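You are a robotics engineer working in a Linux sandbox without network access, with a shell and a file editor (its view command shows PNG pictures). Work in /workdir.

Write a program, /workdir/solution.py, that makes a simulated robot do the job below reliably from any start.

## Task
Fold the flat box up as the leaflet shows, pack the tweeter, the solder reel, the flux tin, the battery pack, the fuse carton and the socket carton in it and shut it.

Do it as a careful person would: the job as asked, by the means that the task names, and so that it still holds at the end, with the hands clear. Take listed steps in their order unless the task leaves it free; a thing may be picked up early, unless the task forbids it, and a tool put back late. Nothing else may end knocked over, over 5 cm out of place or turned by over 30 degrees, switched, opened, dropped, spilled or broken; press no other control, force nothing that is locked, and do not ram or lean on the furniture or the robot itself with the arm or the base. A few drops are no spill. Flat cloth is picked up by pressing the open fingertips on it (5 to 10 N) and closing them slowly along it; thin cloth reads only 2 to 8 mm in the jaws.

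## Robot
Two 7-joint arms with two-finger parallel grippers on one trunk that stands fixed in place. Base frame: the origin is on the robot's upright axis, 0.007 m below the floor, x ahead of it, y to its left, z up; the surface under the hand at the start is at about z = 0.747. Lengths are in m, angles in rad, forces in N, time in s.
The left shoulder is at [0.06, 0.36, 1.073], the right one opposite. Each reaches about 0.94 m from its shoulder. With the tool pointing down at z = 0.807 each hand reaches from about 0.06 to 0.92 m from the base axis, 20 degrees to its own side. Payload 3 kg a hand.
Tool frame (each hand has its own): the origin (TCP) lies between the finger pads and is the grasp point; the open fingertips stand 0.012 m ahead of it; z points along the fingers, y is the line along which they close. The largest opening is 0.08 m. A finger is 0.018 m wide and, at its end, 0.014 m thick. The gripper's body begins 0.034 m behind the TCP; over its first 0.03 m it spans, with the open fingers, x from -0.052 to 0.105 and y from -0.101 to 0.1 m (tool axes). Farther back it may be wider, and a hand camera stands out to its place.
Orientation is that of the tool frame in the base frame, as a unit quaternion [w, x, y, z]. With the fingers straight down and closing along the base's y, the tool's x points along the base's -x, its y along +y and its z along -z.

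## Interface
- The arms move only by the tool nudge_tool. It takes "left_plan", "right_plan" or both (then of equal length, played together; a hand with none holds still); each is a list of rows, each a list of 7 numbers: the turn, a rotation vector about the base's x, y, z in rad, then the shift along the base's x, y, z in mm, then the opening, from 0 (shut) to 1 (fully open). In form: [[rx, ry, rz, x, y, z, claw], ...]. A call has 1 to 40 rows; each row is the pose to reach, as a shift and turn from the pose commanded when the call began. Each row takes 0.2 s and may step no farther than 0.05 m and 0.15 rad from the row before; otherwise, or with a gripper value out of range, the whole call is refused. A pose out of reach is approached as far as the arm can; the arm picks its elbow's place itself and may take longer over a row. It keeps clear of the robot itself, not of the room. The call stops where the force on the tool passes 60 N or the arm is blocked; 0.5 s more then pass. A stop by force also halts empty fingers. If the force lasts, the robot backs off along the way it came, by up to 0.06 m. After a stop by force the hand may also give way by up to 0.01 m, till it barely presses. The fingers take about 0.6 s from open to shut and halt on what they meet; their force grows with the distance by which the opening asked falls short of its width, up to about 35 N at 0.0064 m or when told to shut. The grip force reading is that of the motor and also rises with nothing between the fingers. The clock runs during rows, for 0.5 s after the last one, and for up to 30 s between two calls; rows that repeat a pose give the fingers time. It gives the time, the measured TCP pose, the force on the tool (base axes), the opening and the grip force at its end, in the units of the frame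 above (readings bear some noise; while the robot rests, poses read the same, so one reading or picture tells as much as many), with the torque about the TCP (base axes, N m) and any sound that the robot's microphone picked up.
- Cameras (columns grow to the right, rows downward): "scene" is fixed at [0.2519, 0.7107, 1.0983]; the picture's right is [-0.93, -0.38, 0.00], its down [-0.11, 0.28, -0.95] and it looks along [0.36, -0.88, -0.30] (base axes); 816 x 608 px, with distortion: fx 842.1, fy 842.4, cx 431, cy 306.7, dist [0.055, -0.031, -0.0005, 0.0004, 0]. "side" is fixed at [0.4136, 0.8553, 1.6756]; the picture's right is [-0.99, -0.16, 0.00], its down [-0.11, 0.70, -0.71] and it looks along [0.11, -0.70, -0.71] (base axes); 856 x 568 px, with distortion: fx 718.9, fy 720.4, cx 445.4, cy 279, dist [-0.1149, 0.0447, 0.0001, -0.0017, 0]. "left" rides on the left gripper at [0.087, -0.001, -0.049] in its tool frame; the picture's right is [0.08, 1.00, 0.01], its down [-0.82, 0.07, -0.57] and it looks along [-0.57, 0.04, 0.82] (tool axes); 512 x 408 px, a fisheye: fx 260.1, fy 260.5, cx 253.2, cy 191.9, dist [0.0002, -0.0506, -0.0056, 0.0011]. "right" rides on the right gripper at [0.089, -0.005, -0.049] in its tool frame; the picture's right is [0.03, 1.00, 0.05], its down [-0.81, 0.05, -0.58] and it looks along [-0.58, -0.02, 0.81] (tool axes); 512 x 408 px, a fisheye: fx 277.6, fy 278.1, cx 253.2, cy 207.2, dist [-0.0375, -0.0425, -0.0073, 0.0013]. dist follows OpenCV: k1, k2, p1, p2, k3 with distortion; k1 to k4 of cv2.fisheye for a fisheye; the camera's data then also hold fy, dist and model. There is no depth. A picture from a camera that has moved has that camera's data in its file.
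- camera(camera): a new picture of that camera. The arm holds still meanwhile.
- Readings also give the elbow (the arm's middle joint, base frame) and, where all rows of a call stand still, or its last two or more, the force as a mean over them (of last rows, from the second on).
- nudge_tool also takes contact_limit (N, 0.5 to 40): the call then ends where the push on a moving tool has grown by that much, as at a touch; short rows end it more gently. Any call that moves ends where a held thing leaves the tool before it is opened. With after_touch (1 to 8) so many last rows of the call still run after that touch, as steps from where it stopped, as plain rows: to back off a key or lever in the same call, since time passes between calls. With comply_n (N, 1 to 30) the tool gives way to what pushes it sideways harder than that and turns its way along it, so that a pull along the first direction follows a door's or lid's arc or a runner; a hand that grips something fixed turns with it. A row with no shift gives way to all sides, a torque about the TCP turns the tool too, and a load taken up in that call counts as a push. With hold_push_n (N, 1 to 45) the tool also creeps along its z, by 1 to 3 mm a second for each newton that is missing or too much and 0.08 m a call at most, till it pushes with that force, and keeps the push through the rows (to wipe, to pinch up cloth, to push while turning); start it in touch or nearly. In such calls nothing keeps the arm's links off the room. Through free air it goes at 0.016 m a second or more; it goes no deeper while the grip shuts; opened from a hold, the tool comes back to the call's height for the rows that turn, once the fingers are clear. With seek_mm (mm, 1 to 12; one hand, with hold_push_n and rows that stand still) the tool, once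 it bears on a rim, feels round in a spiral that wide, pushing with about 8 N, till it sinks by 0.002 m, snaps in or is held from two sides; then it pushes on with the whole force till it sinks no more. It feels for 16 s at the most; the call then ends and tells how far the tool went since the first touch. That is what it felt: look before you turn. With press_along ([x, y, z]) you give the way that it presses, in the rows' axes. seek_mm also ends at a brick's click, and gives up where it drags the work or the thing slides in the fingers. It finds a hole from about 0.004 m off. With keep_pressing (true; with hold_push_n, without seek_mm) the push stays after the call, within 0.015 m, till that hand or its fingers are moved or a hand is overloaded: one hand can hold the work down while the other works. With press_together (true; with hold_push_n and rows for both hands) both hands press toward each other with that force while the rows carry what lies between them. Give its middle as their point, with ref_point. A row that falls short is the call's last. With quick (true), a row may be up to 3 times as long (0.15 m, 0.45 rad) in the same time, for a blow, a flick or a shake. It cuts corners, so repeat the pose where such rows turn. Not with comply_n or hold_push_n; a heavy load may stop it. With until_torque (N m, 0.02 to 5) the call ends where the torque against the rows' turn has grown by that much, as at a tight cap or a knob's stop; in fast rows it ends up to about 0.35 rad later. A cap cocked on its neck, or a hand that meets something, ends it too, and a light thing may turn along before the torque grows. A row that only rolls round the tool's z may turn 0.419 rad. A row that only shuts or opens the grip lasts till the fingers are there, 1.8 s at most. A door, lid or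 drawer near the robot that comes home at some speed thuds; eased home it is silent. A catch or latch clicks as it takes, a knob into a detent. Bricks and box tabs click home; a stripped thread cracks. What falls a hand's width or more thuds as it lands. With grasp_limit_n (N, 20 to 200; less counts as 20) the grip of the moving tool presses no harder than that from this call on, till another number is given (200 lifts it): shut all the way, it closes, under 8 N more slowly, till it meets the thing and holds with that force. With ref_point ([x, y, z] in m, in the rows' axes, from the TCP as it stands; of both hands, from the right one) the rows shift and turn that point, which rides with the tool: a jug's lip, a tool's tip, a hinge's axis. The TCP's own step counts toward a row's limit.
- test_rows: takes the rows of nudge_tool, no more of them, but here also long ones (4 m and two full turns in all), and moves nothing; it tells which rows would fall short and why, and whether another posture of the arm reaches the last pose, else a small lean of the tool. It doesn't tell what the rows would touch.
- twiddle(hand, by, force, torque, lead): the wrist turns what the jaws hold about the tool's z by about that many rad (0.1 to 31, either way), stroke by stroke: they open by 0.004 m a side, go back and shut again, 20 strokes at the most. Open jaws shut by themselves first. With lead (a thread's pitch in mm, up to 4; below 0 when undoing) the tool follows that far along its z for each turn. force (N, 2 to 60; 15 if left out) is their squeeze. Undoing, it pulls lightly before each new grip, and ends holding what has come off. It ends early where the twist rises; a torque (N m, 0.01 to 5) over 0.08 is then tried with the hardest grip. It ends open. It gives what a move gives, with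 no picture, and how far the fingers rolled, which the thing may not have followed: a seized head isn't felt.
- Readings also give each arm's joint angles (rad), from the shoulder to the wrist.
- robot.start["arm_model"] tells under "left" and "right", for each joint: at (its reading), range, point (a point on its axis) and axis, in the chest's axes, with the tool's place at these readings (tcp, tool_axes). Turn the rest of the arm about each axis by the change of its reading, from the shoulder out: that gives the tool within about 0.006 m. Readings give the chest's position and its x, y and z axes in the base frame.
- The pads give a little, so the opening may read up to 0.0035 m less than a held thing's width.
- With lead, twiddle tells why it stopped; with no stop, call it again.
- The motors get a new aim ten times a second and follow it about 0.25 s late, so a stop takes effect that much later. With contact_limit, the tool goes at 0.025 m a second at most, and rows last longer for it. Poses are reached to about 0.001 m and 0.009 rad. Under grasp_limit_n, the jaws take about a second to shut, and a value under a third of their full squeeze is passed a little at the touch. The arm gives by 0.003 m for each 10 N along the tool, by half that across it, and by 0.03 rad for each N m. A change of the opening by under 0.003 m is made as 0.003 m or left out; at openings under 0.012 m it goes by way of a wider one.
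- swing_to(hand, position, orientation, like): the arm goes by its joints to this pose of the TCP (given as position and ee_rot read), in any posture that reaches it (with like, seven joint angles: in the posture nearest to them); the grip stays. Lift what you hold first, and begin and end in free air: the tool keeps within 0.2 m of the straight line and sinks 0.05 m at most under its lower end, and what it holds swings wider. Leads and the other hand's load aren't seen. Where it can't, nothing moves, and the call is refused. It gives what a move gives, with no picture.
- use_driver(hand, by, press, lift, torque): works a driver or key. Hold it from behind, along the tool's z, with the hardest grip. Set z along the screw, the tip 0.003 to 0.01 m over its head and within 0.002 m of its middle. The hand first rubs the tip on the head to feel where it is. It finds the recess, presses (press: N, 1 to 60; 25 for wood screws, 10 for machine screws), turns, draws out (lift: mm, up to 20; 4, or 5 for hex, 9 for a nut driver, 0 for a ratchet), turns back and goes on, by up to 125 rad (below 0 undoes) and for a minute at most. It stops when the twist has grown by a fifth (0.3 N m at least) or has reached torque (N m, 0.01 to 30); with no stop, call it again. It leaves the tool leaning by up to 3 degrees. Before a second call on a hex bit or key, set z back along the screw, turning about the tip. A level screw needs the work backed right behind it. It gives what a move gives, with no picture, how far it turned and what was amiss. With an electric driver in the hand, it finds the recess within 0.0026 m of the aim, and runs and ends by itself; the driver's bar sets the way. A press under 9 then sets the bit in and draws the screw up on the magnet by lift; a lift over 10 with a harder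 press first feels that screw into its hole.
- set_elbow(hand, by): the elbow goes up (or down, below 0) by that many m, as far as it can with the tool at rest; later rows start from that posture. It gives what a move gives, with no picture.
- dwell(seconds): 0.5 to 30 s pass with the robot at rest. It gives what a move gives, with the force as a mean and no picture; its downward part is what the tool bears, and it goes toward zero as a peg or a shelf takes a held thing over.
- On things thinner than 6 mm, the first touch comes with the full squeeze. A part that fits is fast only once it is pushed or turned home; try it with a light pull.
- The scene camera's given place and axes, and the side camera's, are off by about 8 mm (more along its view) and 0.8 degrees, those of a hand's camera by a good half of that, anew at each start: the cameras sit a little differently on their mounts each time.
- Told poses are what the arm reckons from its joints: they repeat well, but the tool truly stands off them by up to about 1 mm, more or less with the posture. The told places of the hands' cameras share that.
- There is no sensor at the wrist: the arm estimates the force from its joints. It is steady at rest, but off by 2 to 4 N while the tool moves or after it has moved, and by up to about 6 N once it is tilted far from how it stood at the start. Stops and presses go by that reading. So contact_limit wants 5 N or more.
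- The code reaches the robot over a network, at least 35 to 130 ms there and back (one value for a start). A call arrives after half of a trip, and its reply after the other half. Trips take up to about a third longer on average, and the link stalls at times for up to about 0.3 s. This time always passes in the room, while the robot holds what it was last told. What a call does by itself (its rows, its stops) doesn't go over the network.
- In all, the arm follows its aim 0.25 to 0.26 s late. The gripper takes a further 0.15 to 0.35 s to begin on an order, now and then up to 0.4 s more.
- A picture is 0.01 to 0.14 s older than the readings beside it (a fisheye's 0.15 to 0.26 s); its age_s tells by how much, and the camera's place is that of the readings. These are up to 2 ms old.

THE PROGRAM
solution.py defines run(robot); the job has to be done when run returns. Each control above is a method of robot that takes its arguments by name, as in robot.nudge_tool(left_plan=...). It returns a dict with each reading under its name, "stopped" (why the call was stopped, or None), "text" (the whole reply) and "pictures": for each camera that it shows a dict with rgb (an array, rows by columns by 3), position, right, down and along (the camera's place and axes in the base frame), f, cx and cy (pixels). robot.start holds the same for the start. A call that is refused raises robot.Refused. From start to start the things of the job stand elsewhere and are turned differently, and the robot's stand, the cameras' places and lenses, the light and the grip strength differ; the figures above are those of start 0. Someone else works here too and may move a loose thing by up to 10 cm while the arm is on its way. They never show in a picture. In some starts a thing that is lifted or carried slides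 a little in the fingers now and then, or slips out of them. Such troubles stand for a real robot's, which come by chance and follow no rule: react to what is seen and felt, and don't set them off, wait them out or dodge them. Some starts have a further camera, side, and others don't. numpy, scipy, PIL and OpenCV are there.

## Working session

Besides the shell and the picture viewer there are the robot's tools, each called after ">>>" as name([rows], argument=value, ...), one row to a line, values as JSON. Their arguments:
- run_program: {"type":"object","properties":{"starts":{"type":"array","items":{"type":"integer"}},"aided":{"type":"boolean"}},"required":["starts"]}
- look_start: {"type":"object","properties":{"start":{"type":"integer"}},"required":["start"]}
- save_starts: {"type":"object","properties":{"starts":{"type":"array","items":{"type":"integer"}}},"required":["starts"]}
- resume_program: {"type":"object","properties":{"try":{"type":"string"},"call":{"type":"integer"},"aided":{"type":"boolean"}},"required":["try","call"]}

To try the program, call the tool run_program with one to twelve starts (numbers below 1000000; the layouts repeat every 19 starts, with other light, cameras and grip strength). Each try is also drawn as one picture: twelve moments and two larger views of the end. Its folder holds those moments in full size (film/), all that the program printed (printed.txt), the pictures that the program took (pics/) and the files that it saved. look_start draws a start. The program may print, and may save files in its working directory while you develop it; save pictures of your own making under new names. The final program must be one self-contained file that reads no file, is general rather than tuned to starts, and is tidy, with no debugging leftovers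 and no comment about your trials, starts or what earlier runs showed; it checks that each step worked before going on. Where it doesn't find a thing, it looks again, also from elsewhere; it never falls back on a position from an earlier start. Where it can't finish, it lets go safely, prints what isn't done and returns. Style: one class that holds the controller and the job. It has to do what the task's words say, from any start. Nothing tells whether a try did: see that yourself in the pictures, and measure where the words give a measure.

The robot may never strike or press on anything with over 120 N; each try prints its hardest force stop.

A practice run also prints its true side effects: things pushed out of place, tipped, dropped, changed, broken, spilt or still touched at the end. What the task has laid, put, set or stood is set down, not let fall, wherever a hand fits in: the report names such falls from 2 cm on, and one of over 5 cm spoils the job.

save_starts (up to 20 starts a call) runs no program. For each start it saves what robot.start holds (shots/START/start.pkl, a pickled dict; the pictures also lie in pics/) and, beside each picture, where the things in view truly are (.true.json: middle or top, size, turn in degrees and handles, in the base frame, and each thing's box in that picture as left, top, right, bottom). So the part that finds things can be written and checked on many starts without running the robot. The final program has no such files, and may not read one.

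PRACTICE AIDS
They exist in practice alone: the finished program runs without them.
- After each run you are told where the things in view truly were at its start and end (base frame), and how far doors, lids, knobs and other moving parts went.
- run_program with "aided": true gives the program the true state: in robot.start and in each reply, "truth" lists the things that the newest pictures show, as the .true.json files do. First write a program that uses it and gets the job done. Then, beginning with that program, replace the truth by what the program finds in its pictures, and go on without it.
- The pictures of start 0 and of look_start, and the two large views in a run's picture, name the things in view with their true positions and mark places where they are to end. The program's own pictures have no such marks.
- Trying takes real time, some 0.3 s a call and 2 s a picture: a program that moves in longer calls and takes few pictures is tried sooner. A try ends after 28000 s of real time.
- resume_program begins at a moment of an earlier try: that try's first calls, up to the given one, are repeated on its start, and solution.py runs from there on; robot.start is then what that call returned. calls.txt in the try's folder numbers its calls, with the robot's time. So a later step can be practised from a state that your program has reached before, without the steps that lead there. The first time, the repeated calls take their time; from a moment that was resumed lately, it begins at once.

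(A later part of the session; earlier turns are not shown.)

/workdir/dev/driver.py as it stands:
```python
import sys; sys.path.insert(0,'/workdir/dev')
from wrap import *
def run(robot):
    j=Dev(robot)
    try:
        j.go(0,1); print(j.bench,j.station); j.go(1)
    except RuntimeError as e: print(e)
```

```bash
cd /workdir/dev; cat geo.py; cat driver.py; cat wrap.py; cat L
```

```text
from contextlib import suppress
from itertools import product

import cv2
import numpy as np
from scipy import ndimage
from scipy.optimize import least_squares, linear_sum_assignment
from scipy.spatial.transform import Rotation

X, Y, Z = np.eye(3)
HANDS = ('left', 'right')


# ---------------------------------------------------------------- geometry

def sind(a):
    return np.sin(np.radians(a))


def cosd(a):
    return np.cos(np.radians(a))


def unit(v):
    return v / (np.linalg.norm(v, axis=-1, keepdims=True) + 1e-9)


def turn(axis, degrees=1.0):
    return cv2.Rodrigues(np.asarray(axis, float) * np.radians(degrees))[0]


def axes_of(frame):
    """A frame is (x, y, z, yaw). It is mirrored where need be, so that its x always points to the robot."""
    return turn(Z, frame[3]) * [1 if cosd(frame[3]) < 0 else -1, 1, 1]


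def to_base(frame, points):
    return np.asarray(points, float) @ axes_of(frame).T + frame[:3]


def to_frame(frame, points):
    return (np.asarray(points, float) - frame[:3]) @ axes_of(frame)


def lattice(*axes):
    return np.stack(np.meshgrid(*axes, indexing='ij'), -1)


# ---------------------------------------------------------------- the box

def cutting_plan():
    """Each panel's parent and outline in the flat blank; its crease joins the first and last corner."""
    def band(*half):
        return np.array([*half, *[(-x, y) for x, y in half[::-1]]])

    plan = {'floor': (None, band((96.5, -81.5), (96.5, 81.5))),
            'front': ('floor', band((97.5, -81.5), (97.5, -126.5))),
            'top': ('front', band((94, -126.5), (94, -133.6))),
            'inner': ('top', band((94, -133.6), (92, -177), (70, -177), (70, -179.5), (37, -179.5), (37, -177))),
            'back': ('floor', band((96.5, 81.5), (96.5, 126.5))),
            'lid': ('back', band((93, 126.5), (93, 279.6))),
            'flap': ('lid', band((88.5, 279.6), (76.5, 319)))}
    for s, tag in ((1, '+'), (-1, '-')):
        for name, parent, corners in (
                ('side', 'floor', [(96.5, -78.4), (142, -78.4), (142, 78.4), (96.5, 78.4)]),
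                ('front ear', 'side' + tag, [(99.5, -78.4), (99.5, -137.5), (129.5, -137.5), (140.5, -117), (140.5, -78.4)]),
                ('back ear', 'side' + tag, [(99.5, 78.4), (99.5, 132), (129.5, 132), (140.5, 112), (140.5, 78.4)]),
                ('wing', 'lid', [(92, 133), (106, 140), (118, 152), (126, 165), (130, 177), (130, 261.5), (92, 275)])):
            plan[name + tag] = (parent, np.array(corners) * [s, 1])
    return plan


PANELS = cutting_plan()
CARD = 3.0


def edge_marks(corners, spacing=6.0):
    """Points along a panel's outline, in its middle plane, with their outward directions."""
    sense = np.sign(cv2.contourArea(np.float32(corners), oriented=True))
    points, outward = [], []
    for a, b in zip(corners, np.roll(corners, -1, 0)):
        n = int(np.ceil(np.linalg.norm(b - a) / spacing))
        points += [[*(a + (b - a) * (k + .5) / n), CARD / 2] for k in range(n)]
        outward += [sense * np.cross([*unit(b - a), 0], Z)] * n
    return np.array(points), np.array(outward)


MARKS = {name: edge_marks(corners) for name, (_, corners) in PANELS.items()}
OWNER = np.concatenate([[name] * len(points) for name, (points, _) in MARKS.items()])
CREASES = {name: (np.array([*c[0], CARD / 2]), np.sign(cv2.contourArea(np.float32(c), oriented=True))
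                  * np.array([*unit(c[0] - c[-1]), 0])) for name, (_, c) in PANELS.items()}


def folded(angles):
    """The edge marks of the box with these crease angles: places, outward directions, face normals."""
    placed, marks = {None: (np.eye(3), np.zeros(3))}, []
    for name, (parent, _) in PANELS.items():
        R, t = placed[parent]
        pivot, axis = CREASES[name]
        fold = turn(axis, angles.get(name, 0))
        R, t = placed[name] = R @ fold, t + R @ (pivot - fold @ pivot)
        points, outward = MARKS[name]
        marks.append([points @ R.T + t, outward @ R.T, np.tile(R[:, 2], (len(points), 1))])
    return np.concatenate(marks, axis=1)


# ---------------------------------------------------------------- pictures

def eye(view):
    """The camera's place and axes, corrected for how it sits on its bracket."""
    return view['at'] + view['axes'] @ view['seat'][:3], view['axes'] @ turn(view['seat'][3:])


def project(view, points):
    at, axes = eye(view)
    x, y, z = np.moveaxis((points - at) @ axes, -1, 0)
    r = np.hypot(x, y) + 1e-9
    angle = np.minimum(np.arctan2(r, z), 1.2)
    scale = angle * np.polyval([*view['dist'][::-1], 1], angle ** 2) / r
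    return np.stack([x * scale * view['f'] + view['cx'], y * scale * view['fy'] + view['cy']], -1)


def sample(image, pixels):
    pixels = np.float32(pixels)
    return cv2.remap(image, pixels[..., 0], pixels[..., 1], cv2.INTER_LINEAR, borderValue=(np.nan,) * 4)


def make_view(picture, tcp, tool, gap, seat):
    """A hand camera's picture, blanked outside the lens and where the hand itself shows."""
    view = {key: picture[key] for key in ('f', 'fy', 'cx', 'cy', 'dist')}
    view.update(at=np.array(picture['position']) * 1000, seat=seat,
                axes=Rotation.from_matrix(np.column_stack([picture[k] for k in ('right', 'down', 'along')])).as_matrix())
    rgb = cv2.GaussianBlur(np.float32(picture['rgb']), (0, 0), .7)
    clear = np.zeros(rgb.shape[:2], np.uint8)
    cv2.circle(clear, (round(view['cx']), round(view['cy'])), round(.47 * rgb.shape[1]), 1, -1)
    for s in (1, -1):
        for ys, zs in (((gap / 2 - 6, gap / 2 + 21), (-12, 20)), ((gap / 2 - 6, gap / 2 + 36), (-34, -4)), ((0, 110), (-45, -27))):
            corners = lattice([-10, 14], s * np.linspace(*ys, 4), zs).reshape(-1, 3) @ tool.T + tcp
            cv2.fillConvexPoly(clear, cv2.convexHull(np.int32(project(view, corners))), 0)
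    rgb[clear == 0] = np.nan
    view.update(rgb=rgb, grey=rgb.mean(2))
    return view


def outline(view, frame, angles, whole=False):
    """The marks on the box's silhouette: their numbers, face offsets, pixels and outward pixel directions."""
    points, outward, normal = folded(angles)
    squareness = (unit(to_frame(frame, eye(view)[0]) - points) * normal).sum(1)
    offset = np.sign(squareness)[:, None] * CARD / 2
    points = points + normal * offset
    pixels, ahead, out = project(view, to_base(frame, [points, points + np.cross(normal, outward), points + outward]))
    across = unit((ahead - pixels)[:, ::-1] * [1, -1])
    across *= np.sign((across * (out - pixels)).sum(1))[:, None]
    drawn = pixels - pixels.min(0) + 8
    covered = np.zeros(np.int32(drawn.max(0) + 9)[::-1], np.float32)
    for name in PANELS:
        cv2.fillPoly(covered, [np.int32(np.round(drawn[OWNER == name]))], 1)
    beyond = sample(covered, drawn[:, None] + across[:, None] * np.array([[2.5], [5]]))
    seen = sample(view['grey'], pixels[:, None] + across[:, None] * np.array([[-4], [4]]))
    keep = np.flatnonzero((beyond.max(1) < .5) & (whole | np.isfinite(seen).all(1)) & (abs(squareness) > .15))
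    return keep, offset[keep], pixels[keep], across[keep]


def find_edges(view, pixels, across, reach):
    """Along each direction, the offset of the best step from light to dark, and whether there is one."""
    steps = np.arange(-reach - 1, reach + 1.1, .25)
    line = sample(view['grey'], pixels[:, None] + across[:, None] * steps[:, None])
    drop = cv2.GaussianBlur(np.nan_to_num(line[:, :-8] - line[:, 8:]), (7, 1), 0)
    best = (drop * (1 - .4 * (steps[4:-4] / reach) ** 2)).argmax(1)
    rows = np.arange(len(best))
    return steps[best + 4], (drop[rows, best] > .08 * line[rows, best]) & (abs(steps[best + 4]) < reach)


def search_box(views, frame, angles, shifts, turns):
    """The few frames, among these shifts and turns, whose silhouette is lightest inside and darkest outside."""
    points, outward, _ = folded(angles)
    shifts = lattice(*shifts, [0]).reshape(-1, 1, 3)
    score = np.zeros((len(turns), len(shifts)))
    for view in views:
        keep = outline(view, frame, angles, whole=True)[0][::7]
        for i, by in enumerate(turns):
            inside, outside = (sample(view['grey'], project(view, shifts + to_base(frame + [0, 0, 0, by], marks)))
                               for marks in points[keep] + np.multiply.outer([-10, 10], outward[keep]))
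            score[i] += np.nansum(np.clip(np.log((inside + 4) / (outside + 4)), -.3, .5), axis=1)
    return [frame + [*shifts[score[i].argmax(), 0], turns[i]] for i in np.argsort(-score.max(1))[:6]]


def fit_box(views, frame, angles, loose=(), calibrate=False, level=True, reaches=(16, 8, 4, 3)):
    """Fits the frame and the loose creases to the pictures; with calibrate, also the height and the cameras' seats."""
    seats = list({id(view['seat']): view['seat'] for view in views}.values()) if calibrate else []
    prior = np.concatenate([frame, [angles[name] for name in loose], np.zeros(6 * len(seats))])
    spread = np.concatenate([[30, 30, 20 if calibrate and level else .01, 10], [10] * len(loose), [3, 3, 5, .35, .35, .35] * len(seats)])
    state = np.concatenate([prior[:4 + len(loose)], *seats])

    def unpack(values):
        for seat, part in zip(seats, values[4 + len(loose):].reshape(-1, 6)):
            seat[:] = part
        return values[:4], {**angles, **dict(zip(loose, values[4:]))}

    def misfit(values):
        now, bends = unpack(values)
        points, _, normal = folded(bends)
        errors = [((project(view, to_base(now, points[keep] + normal[keep] * offset)) - goal) * across).sum(1)
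                  for view, keep, offset, goal, across in matches]
        errors = np.concatenate([[], *errors]) / (reach / 6)
        return np.concatenate([np.sign(errors) * np.sqrt(np.log1p(errors ** 2)), 2 * (values - prior) / spread])

    for reach in reaches:
        matches = []
        for view in views:
            keep, offset, pixels, across = outline(view, *unpack(state))
            if len(keep):
                shift, ok = find_edges(view, pixels, across, reach)
                matches.append((view, keep[ok], offset[ok], (pixels + across * shift[:, None])[ok], across[ok]))
        state = least_squares(misfit, state, x_scale='jac', ftol=1e-3, max_nfev=12).x
    return unpack(state)


def support(views, frame, angles):
    """For each mark on the box's silhouette, 1 where it lies on an edge in its picture, else -1."""
    hits = []
    for view in views:
        keep, _, pixels, across = outline(view, frame, angles)
        if len(keep):
            hits += list(find_edges(view, pixels, across, 2)[1])
    return np.where(hits, 1, -1)


def agreement(views, frame, angles):
    marks = support(views, frame, angles)
    return np.sum(marks > 0) / max(len(marks), 40)


def find_box(views, guess, angles, span, turns):
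    """The box's frame, within these spans and turns of a guess."""
    shifts = [np.arange(-half, half + 1, 16) for half in span]
    frames = [fit_box(views, frame, angles, reaches=(20, 10, 6))[0] for frame in search_box(views, guess, angles, shifts, turns)]
    return max(frames, key=lambda frame: agreement(views, frame, angles))


# ---------------------------------------------------------------- the bench and the parts

CELL = 4.0
TALL = 400
CELLS = lattice(np.arange(200, 1060, CELL), np.arange(-800, 720, CELL), [0.0])[:, :, 0]

# hue (None for black), usual size, whether round, share of the height (from the top) that has the hue
PARTS = {'tweeter': (None, (42, 42, 19), True, .3),
         'solder reel': (133, (42, 42, 20), True, 1),
         'flux tin': (48, (41, 41, 18), True, .3),
         'battery pack': (221, (52, 30, 16), False, 1),
         'fuse carton': (0, (47, 30, 18), False, .8),
         'socket carton': (23, (48, 32, 20), False, .8)}


def morph(image, operation, cells):
    return cv2.morphologyEx(np.float32(image), operation, cv2.getStructuringElement(cv2.MORPH_ELLIPSE, (cells, cells)))


def colours(view, points):
    """The colours at these points, as shares of the card's white."""
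    return np.float32(sample(view['rgb'], project(view, points)) / view['white'])


def against(rgb, wood):
    """How much lighter than the wood these colours are, and how their tint differs (logarithms)."""
    ratio = np.log((rgb + .02) / (wood + .02))
    return ratio.mean(-1), ratio - ratio.mean(-1, keepdims=True)


def unlike(rgb, wood):
    """Over 1 for colours that the wood does not take on, even in a shadow."""
    light, tint = against(rgb, wood)
    return np.nan_to_num(np.hypot(np.maximum(light / .3, -light / .7), np.linalg.norm(tint, axis=-1) / .13))


def likeness(rgb, hue, wood):
    """How strongly each pixel shows a part's colour."""
    if hue is None:
        light, tint = against(rgb, wood)
        dark = np.clip(.1 - light - np.clip(tint @ [1, 0, -1], -.4, .4), 0, 1.2) / 2
        return np.nan_to_num(dark * np.clip(2 - np.ptp(rgb, axis=-1) / .12, 0, 1))
    h, s, v = cv2.split(cv2.cvtColor(np.nan_to_num(rgb), cv2.COLOR_RGB2HSV))
    floor, width, gain = (np.ptp(wood), 22, 1) if hue < 90 else (.03, 45, 2)
    return gain * np.maximum(s * v - floor, 0) * np.exp(-(((h - hue + 180) % 360 - 180) / width) ** 2)


def score_parts(views, wood, height):
    """For each part and cell, how much a patch of that part's colour and size shows there, white print included."""
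    total, weights = 0, .01
    for view in views:
        top = colours(view, CELLS + [0, 0, height + 17])
        nearness = 300 / np.linalg.norm(CELLS + [0, 0, height] - view['at'], axis=2)
        weight = morph(np.isfinite(top[..., 0]), cv2.MORPH_ERODE, 13) * nearness ** 4
        white = np.nan_to_num(np.maximum(top[..., 2] - wood[2] - .05, 0))
        patches = []
        for hue, _, disc, _ in PARTS.values():
            patch = likeness(top, hue, wood)
            if hue is not None:
                patch = np.minimum(morph(patch, cv2.MORPH_DILATE, 9), patch + 2 * white)
            patch = morph(patch, cv2.MORPH_CLOSE, 5)
            patches.append(cv2.GaussianBlur(morph(patch, cv2.MORPH_OPEN, 7) - morph(patch, cv2.MORPH_OPEN, 19), (0, 0), 2.5))
        total, weights = total + weight * np.array(patches), weights + weight
    return np.float32(total / weights)


def find_parts(views, wood, allowed, height):
    """Where the parts are, of those that show."""
    scores = score_parts(views, wood, height)
    best = scores.max(0)
    rows, cols = np.nonzero((best == morph(best, cv2.MORPH_DILATE, 13)) & (best > .06) & allowed)
    table = scores[:, rows, cols]
    return {list(PARTS)[i]: CELLS[rows[j], cols[j]] + [0, 0, height]
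            for i, j in zip(*linear_sum_assignment(-table)) if table[i, j] > .06}


def fit_silhouette(hull, slant, size, disc):
    """Fits a disc or a block of about this size, seen at a slant, to an outline: misfit, middle, yaw and scale."""
    angles, yaws = np.arange(0, 360, 6), np.arange(90, 270, 2)[:, None]
    ways = np.column_stack([cosd(angles), sind(angles)])
    extent = (hull @ ways.T).max(0)
    middle = 2 * extent @ ways / len(ways)
    extent = extent - ways @ middle - size[2] / 2 * abs(ways @ slant)
< truncated lines 324-417 >
...cept RuntimeError as e: print(e)
import sys,pickle,warnings,traceback; sys.path.insert(0,'/workdir/dev'); warnings.simplefilter('ignore')
import job
from job import *
np.set_printoptions(precision=1,suppress=True,linewidth=200)
NAMES={'front wall':'front','wall top':'top','inner wall':'inner','back wall':'back','lid':'lid','lid flap':'flap'}
for a,b in(('side','side'),('front ear','front ear'),('back ear','back ear'),('lid wing','wing')): NAMES['right '+a]=b+'+'; NAMES['left '+a]=b+'-'
SH=lambda n:''.join(w[0] for w in n.split())+(n[-1] if n[-1] in'+-' else n[1])
class Proxy:
    def __init__(s,r,n): s.r=r; s.n=n; s.start=r.start; s.Refused=r.Refused; s.T={}; s.age={}; s.eat(r.start)
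    def eat(s,x):
        for t in x.get('truth',[]): s.T[t['name']]=t; s.age[t['name']]=s.n
    def __getattr__(s,k):
        def f(**a):
            x=getattr(s.r,k)(**a); s.n+=1; s.eat(x)
            if 'clock' in x:
                s.clock=x['clock']; g=sys._getframe(1)
                while g.f_code.co_name in('move','work','wait','squeeze'): g=g.f_back
                j=getattr(s,'job',None); ex=[l for l in x['text'].split('\n') if not l.startswith(('left_','right_','chest','clock','left joints','right joints','stops so far'))]
                if ex and k!='swing_to': print('  !',s.n,g.f_code.co_name,[e[:90] for e in ex],file=open('rep.txt','a'))
                if j is not None and j.box is not None:
                    j.reply=x; t=f'{s.n} {s.clock:.0f}s {g.f_code.co_name}:{g.f_lineno}'
                    for h in HANDS:
                        if h+'_plan' in a or np.linalg.norm(x[h+'_contact_force'])>8: t+=f" {h[0]}{to_frame(j.box,j.measured(h)[0]).round()} f{(np.array(x[h+'_contact_force'])@axes_of(j.box)).round()} g{x[h+'_finger_gap']*1000:.0f}"
                    open('joints.txt','a').write(repr((s.n,g.f_code.co_name,[x[h+'_joint angles'] for h in HANDS],[x[h+'_elbow'] for h in HANDS]))+'\n')
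                    open('log.txt','a').write(' '.join((t+' '+j.truth()).replace('. ',' ').replace('.]',']').split())+'\n')
            return x
        return f
class Dev(Job):
    def __init__(s,robot,state=None,call=None):
        n=0; robot.start.setdefault('arm_model',pickle.load(open('/workdir/shots/0/start.pkl','rb'))['arm_model'])
        if state: n=int(state.split('/')[1]); D=pickle.load(open(f'/workdir/runs/{state}.pkl','rb')); fresh='left_position' in robot.start; robot.start.update({} if fresh else D['reply'])
        super().__init__(Proxy(robot,n)); s.robot.job=s; s.shown={}
        if state:
            s.__dict__.update(D); s.robot.T={**D['T'],**s.robot.T}; s.robot.clock=robot.start['clock']
            if call: s.robot.n=call; s.reply=robot.start; s.aim={h:s.measured(h) for h in HANDS}
    def true_angles(s):
        A={NAMES[n[9:]]:t['now'] for n,t in s.robot.T.items() if 'now' in t and n[9:] in NAMES}
        return A if s.fore=='left' else {k.translate({43:45,45:43}):v for k,v in A.items()}
    def truth(s):
        b=s.robot.T.get('flat box')
        if not b: return ''
        return f"b{to_frame(s.box,np.array(b['centre'])*1000).round()} y{(b['yaw']-s.box[3]+180)%360-180:.0f} "+(f"t{b['tilt']} " if b['tilt'] else '')+' '.join(f'{SH(k)}={v:.0f}' for k,v in s.true_angles().items() if abs(v-s.shown.get(k,0))>1.5 and not s.shown.update({k:v}))
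    def save(s,pre=''):
        D={k:v for k,v in s.__dict__.items() if k!='robot'}; D['tangles']=s.true_angles(); D['T']=dict(s.robot.T)
        D['views']=[{**v,'rgb':np.float16(v['rgb']),'grey':None} for v in s.views]
        D['reply']={k:v for k,v in s.reply.items() if k!='pictures'}
        pickle.dump(D,open(f'{pre}{s.robot.n}.pkl','wb'))
    def go(s,first=0,last=99):
        for k,(task,*a) in list(enumerate(s.steps()))[first:last]:
            try: s.achieve(task,*a)
            finally: s.report(f'#{k}')
    def inspect(s,*a,**k):
        new=not s.views
        try: return super().inspect(*a,**k)
        finally:
            if new and s.views: s.save()
    def close_up(s,hand,place):
        v=super().close_up(hand,place); s.views=[v]; s.save('c'); s.views=[]; return v
    def report(s,tag):
        A=s.true_angles(); s.__dict__.setdefault('told',{})
        print(s.robot.n,f'{s.robot.clock:.0f}s',tag,'%.2f'%agreement(s.views,s.box,s.angles),' '.join(s.truth().split()),' '.join(f'{SH(k)}={v:.0f}/{s.angles[k]:.0f}' for k,v in A.items() if abs(v-s.told.get(k,0))>2.5 and not s.told.update({k:v})),file=open('rep.txt','a'))
        s.save()
#!/bin/bash
awk -v a=$2 -v b=$3 '$1>=a&&$1<=b' /workdir/runs/$1/log.txt | grep -v "tuck_elbow\|lower:\|look_from" | cut -d' ' -f1,3- | sed 's/\[ /[/g; s/ g80//g' | cut -c1-150
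```

```bash
cd /workdir/dev; sed -n 290,500p job.py
```

```text
        self.fore, self.aft = HANDS if cosd(self.box[3]) < 0 else HANDS[::-1]
        self.gauge_height()
        self.box = fit_box(views, self.box, self.angles, calibrate=True, level=False, reaches=(6, 4, 3))[0]
        card = to_base(self.box, lattice(np.linspace(-80, 80, 9), np.linspace(-160, 260, 20), [CARD])[:, :, 0])
        for k, hand in enumerate(HANDS):
            self.whites[hand][:] = np.nanmedian([sample(view['rgb'], project(view, card)) for view in views[k::2]], axis=(0, 1, 2))
        self.wood, self.bench, self.heights = chart_bench(views, self.box)
        self.spot_parts(views)
        for place, _ in self.parts.values():
            self.heights[(np.linalg.norm((CELLS - place[:3])[..., :2], axis=2) < 48) & (self.heights < TALL)] = 0
        self.views, self.station = views, self.work_place()
        return True

    def spot_parts(self, views, ruled_out=()):
        """Notes the rough places of the parts that were unknown or have been moved."""
        free = (morph(self.heights >= TALL, cv2.MORPH_DILATE, 9) == 0) & (to_frame(self.bench, CELLS)[..., 0] < -10)
        free &= (CELLS[..., 0] < 960) & (abs(CELLS[..., 1]) < 620)
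        for place in ruled_out:
            free &= np.linalg.norm((CELLS - place[:3])[..., :2], axis=2) > 30
        for name, place in find_parts(views, self.wood, free, self.box[2]).items():
            if name not in self.parts or np.linalg.norm(self.parts[name][0][:3] - place) > 25:
                self.parts[name] = np.r_[place, 180], ROUGH_SIZE

    def inspect(self):
        """Looks at the box from both ends, for its place and for how far the fold at hand has got."""
        self.views = views = self.views or self.look_from(
            {self.fore: pose_to_base(self.box, ((min(20, self.box[0] - 495), -140, 220), facing(-60), WIDE)),
             self.aft: pose_to_base(self.box, ((-45, 240, 240), facing(95), WIDE))})
        shapes = [{**self.angles, **{name: (1 - share) * self.angles[name] + share * np.mean(span) for name, span in self.at_hand.items()}}
                  for share in ((0, .5, .8, 1) if self.at_hand else (0,))]
        loose = list({*self.at_hand, *['lid'] * bool(self.angles['lid'])})
        for search in (False, True):
            frames = [find_box(views, self.box, shape, (128, 128), np.arange(-48, 49, 6)) if search else self.box for shape in shapes]
            frame, angles = max((fit_box(views, *guess, loose) for guess in zip(frames, shapes)), key=lambda fit: support(views, *fit).sum())
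            if agreement(views, frame, angles) > (.5 if search else .75):
                self.box, self.angles = frame, angles
                return
        raise RuntimeError('the box was not found')

    def close_up(self, hand, place):
        """Looks down on this place from close by, with the other hand out of the way."""
        reach, home = from_shoulder(hand, place)
        tip = to_frame(self.bench, SHOULDERS[hand] - turn(Z, home)[:, 0] * np.clip(reach + 20, 300, 760))
        tip = to_base(self.bench, [tip[0], min(tip[1], -135), 130])
        other = HANDS[hand == 'left']
        self.move({other: [(SHOULDERS[other] * .95 + [380, 0, self.box[2] + 250], facing(180), WIDE)],
                   hand: [(np.r_[self.aim[hand][0][:2], tip[2]], facing(180), WIDE)]})
        return self.look_from({hand: (tip, facing(home), WIDE)})[0]

    def refit(self, view, name, span):
        """Updates a part's frame and size, if it shows in this picture within the span of where it was."""
        others = [place for other, (place, _) in self.parts.items() if other != name]
        found = fit_part(view, name, self.parts[name][0], self.wood, others, span)
        if found:
            self.parts[name] = found
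        return bool(found)

    def sight(self, name):
        """Finds a part exactly, and its neighbours: where it was, else in the box, else anywhere. Returns the hand that is over it."""
        ruled_out = []
        for _ in range(7):
            if name not in self.parts and len(ruled_out) == 1:
                self.parts[name] = self.box, ROUGH_SIZE
            if name not in self.parts:
                self.spot_parts(self.look_around(), ruled_out)
            if name in self.parts:
                place = self.parts[name][0]
                hand = HANDS[int(place[1] < 0)]
                view = self.close_up(hand, place)
                if not self.refit(view, name, 135):
                    ruled_out.append(self.parts.pop(name)[0])
                elif np.linalg.norm(self.parts[name][0][:2] - place[:2]) < 25:
                    for other, (at, _) in self.parts.items():
                        if other != name and np.linalg.norm(at[:2] - place[:2]) < 110:
                            self.refit(view, other, 55)
                    return hand
        raise RuntimeError(f'the {name} was not found')

    def take(self, hand, name):
        """Grips a part where there is most room. Returns whether that grip is fit for packing."""
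        place, size = self.parts[name]
        reach, home = from_shoulder(hand, place)
        lean = turn(turn(Z, home)[:, 1], np.clip((reach - 785) / 5, 0, 16))
        tip = place[:3] + (1.5 if name == 'solder reel' else 5) * Z
        obstacles, grips = self.obstacles(name), []
        for by in range(0, 360, 10 if size[0] == size[1] else 90):
            swivel, width = abs((place[3] + by - home + 180) % 360 - 180), size[int(by % 180 == 0)]
            tool = lean @ facing(place[3] + by)
            for slack in (22, 12) * bool(swivel < 100):
                grip = tip + max(abs(tool[2, 1]) * ((width + slack) / 2 + FINGER) - 4, 0) * Z, tool, width + slack
                merit = min(room(obstacles, grip), 12) + slack / 5 - swivel / 50 - 7 * (width > size[1])
                grips.append((merit, width, grip))
        _, width, grip = max(grips, key=lambda entry: entry[0])
        self.hover({hand: grip})
        self.lower({hand: grip})
        self.move({hand: [opened(grip, 0)] * 3}, grasp_limit_n=20)
        if abs(self.measured(hand)[2] + 1.5 - width) > 7:
            raise RuntimeError(f'the {name} was missed')
        return reach < 795 and width == size[1]

    def carry(self, hand, name, goal):
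        """Takes the held part just over what lies between and sets it down, or back where it was if the goal is taken."""
        obstacles = self.obstacles(name)
        obstacles = obstacles[obstacles[:, 2] < self.box[2] + TALL]
        for end in (goal, self.aim[hand]):
            way = [blend(self.aim[hand], end, share) for share in np.linspace(0, 1, int(np.linalg.norm(end[0] - self.aim[hand][0]) / 25) + 2)]
            apart = np.linalg.norm(obstacles[:, :2] - [[tip[:2]] for tip, _, _ in way], axis=2)
            levels = np.max(obstacles[:, 2] - .5 * np.maximum(apart - 55, 0), axis=1, initial=self.box[2] + 12) + 23
            way = [raised(pose, level - pose[0][2]) for pose, level in zip(way, levels)]
            try:
                self.move({hand: way[:1]}, 15)
                self.move({hand: way[1:]})
                self.lower({hand: end})
                break
            except RuntimeError as stop:
                print(f'Carrying the {name}: {stop}')
                if 'left the tool' in str(stop) or np.linalg.norm(self.aim[hand][0] - end[0]) < 10:
                    break
        self.parts[name] = np.r_[self.aim[hand][0][:2], self.box[2], 180], ROUGH_SIZE
        free = opened(self.aim[hand], self.measured(hand)[2] + 12)
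        self.move({hand: [free] * 3 + [raised(free, 25)]}, 7, grasp_limit_n=200)
        self.move({hand: [raised(free, 90)]}, 20)

    def clear_away(self, name):
        def harmless():
            return name in self.parts and (self.stowed(name) or not self.in_the_way(self.parts[name][0][:3], 34))

        if not harmless():
            hand = self.sight(name)
            if not harmless():
                self.take(hand, name)
                self.set_aside(hand, name)
                self.sight(name)
        return harmless()

    def obstacles(self, but):
        """Points on top of all that stands on the bench, but for one part."""
        return np.concatenate([(CELLS + np.multiply.outer(self.box[2] + self.heights, Z))[self.heights > 0],
                               to_base(self.box, folded(self.angles)[0] + CARD / 2 * Z),
                               *[rim_of(*part) for name, part in self.parts.items() if name != but]])

    # ------------------------------------------------------------ making room

    def clutter(self, frame, low, high):
        return within(low, frame, CELLS[self.heights > 0], 10).sum() + 5 * within(high, frame, CELLS[self.heights >= TALL], 1).sum()

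    def work_place(self):
        """The frame in which both arms reach all round the blank: square to the bench, near its front edge.

        The depths on offer keep the near panels' edges well off the bench's edge, on which a fingertip would catch.
        """
        def frame(depth, y):
            edge = self.bench[0] - (y - self.bench[1]) * sind(self.bench[3]) / cosd(self.bench[3])
            return np.array([edge + depth, y, self.box[2], self.box[3] + (self.bench[3] - self.box[3] + 90) % 180 - 90])

        def cost(place):
            reach = from_shoulder('right', to_base(place, [[-175, 0, 0], [-165, 214, 0]]))[0].max()
            return (abs(place[0] - 520) + abs(place[1] - (30 if self.fore == 'left' else -80)) + 4 * max(reach - 772, 0)
                    + self.clutter(place, *FOLDING_ZONES))

        return min((frame(depth, y) for depth in (190, 175, 160, 112, 100, 88) for y in range(-150, 111, 10)), key=cost)

    def in_the_way(self, points, margin):
        swept = [within(MOVING_ZONES, frame, points, margin) for frame in np.linspace(self.box, self.station, 12)]
        return within(FOLDING_ZONES[0], self.station, points, margin) | np.any(swept, axis=0)

    def set_aside(self, hand, name):
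        """Sets the held part down on the nearest bare wood that is out of the way and leaves room to grip it."""
        taken = np.zeros(self.heights.shape, bool)
        cells = np.int32(np.round((self.obstacles(name) - CELLS[0, 0])[:, :2] / CELL))
        taken[tuple(np.clip(cells, 0, np.array(taken.shape) - 1).T)] = True
        reach, home = from_shoulder(hand, CELLS)
        spare = np.min([CELL * ndimage.distance_transform_edt(~taken) - 62,
                        CELL * ndimage.distance_transform_edt(self.heights < TALL) - 130,
                        -to_frame(self.bench, CELLS)[..., 0] - 55, 760 - reach, reach - 300], axis=0)
        tip, tool, _ = self.aim[hand]
        cost = np.linalg.norm((CELLS - tip)[..., :2], axis=2) - 30 * np.minimum(spare, 0) + 1e4 * self.in_the_way(CELLS, 44)
        best = np.unravel_index(cost.argmin(), cost.shape)
        pitch = np.degrees(np.arcsin(tool[2, 0]))
        self.carry(hand, name, (CELLS[best] + tip[2] * Z, turn(Z, home[best]) @ facing(0, -pitch), 0))

    def slide_box(self):
        """Slides the box to its station: by the front wall once that stands, before that between a finger at each end."""
        def beside(off, z):
            return {hand: pusher(0, finger=s)(end + off, z, NARROW, lean=4, sway=-10)
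                    for hand, s, end in ((self.fore, -1, 177), (self.aft, 1, 319))}

        self.inspect()
        if (abs(self.box - self.station) < [8, 15, 9, 3]).all():
            return True
        for name in PARTS:
            self.achieve(f'moving the {name} aside', self.clear_away, name)
        self.inspect()
        if self.angles['front'] > 60:
            hold = {self.fore: (np.array([0, -78, 32]), facing(0), 0)}
            self.come_down({self.fore: opened(hold[self.fore], 30)})
            self.work({self.fore: [hold[self.fore]] * 4}, grasp_limit_n=20)
        else:
            hold = beside(-2.5, 1)
            self.come_down(beside(8, 5))
            self.work({hand: [beside(8, 1)[hand], hold[hand]] for hand in HANDS}, 4)
        frames = np.linspace(self.box, self.station, 21)
        self.move({hand: [pose_to_base(frame, pose) for frame in frames] for hand, pose in hold.items()}, 10)
        self.box = frames[-1]
        if self.aft in hold:
            self.work({hand: [beside(13, 2)[hand]] for hand in HANDS})
        self.rise()

    def move_back(self):
        """Moves the packed box to where a hand has room to lean toward the robot."""
        self.station = min((self.station + [by, 0, 0, 0] for by in (0, *range(20, 130, 10))),
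```

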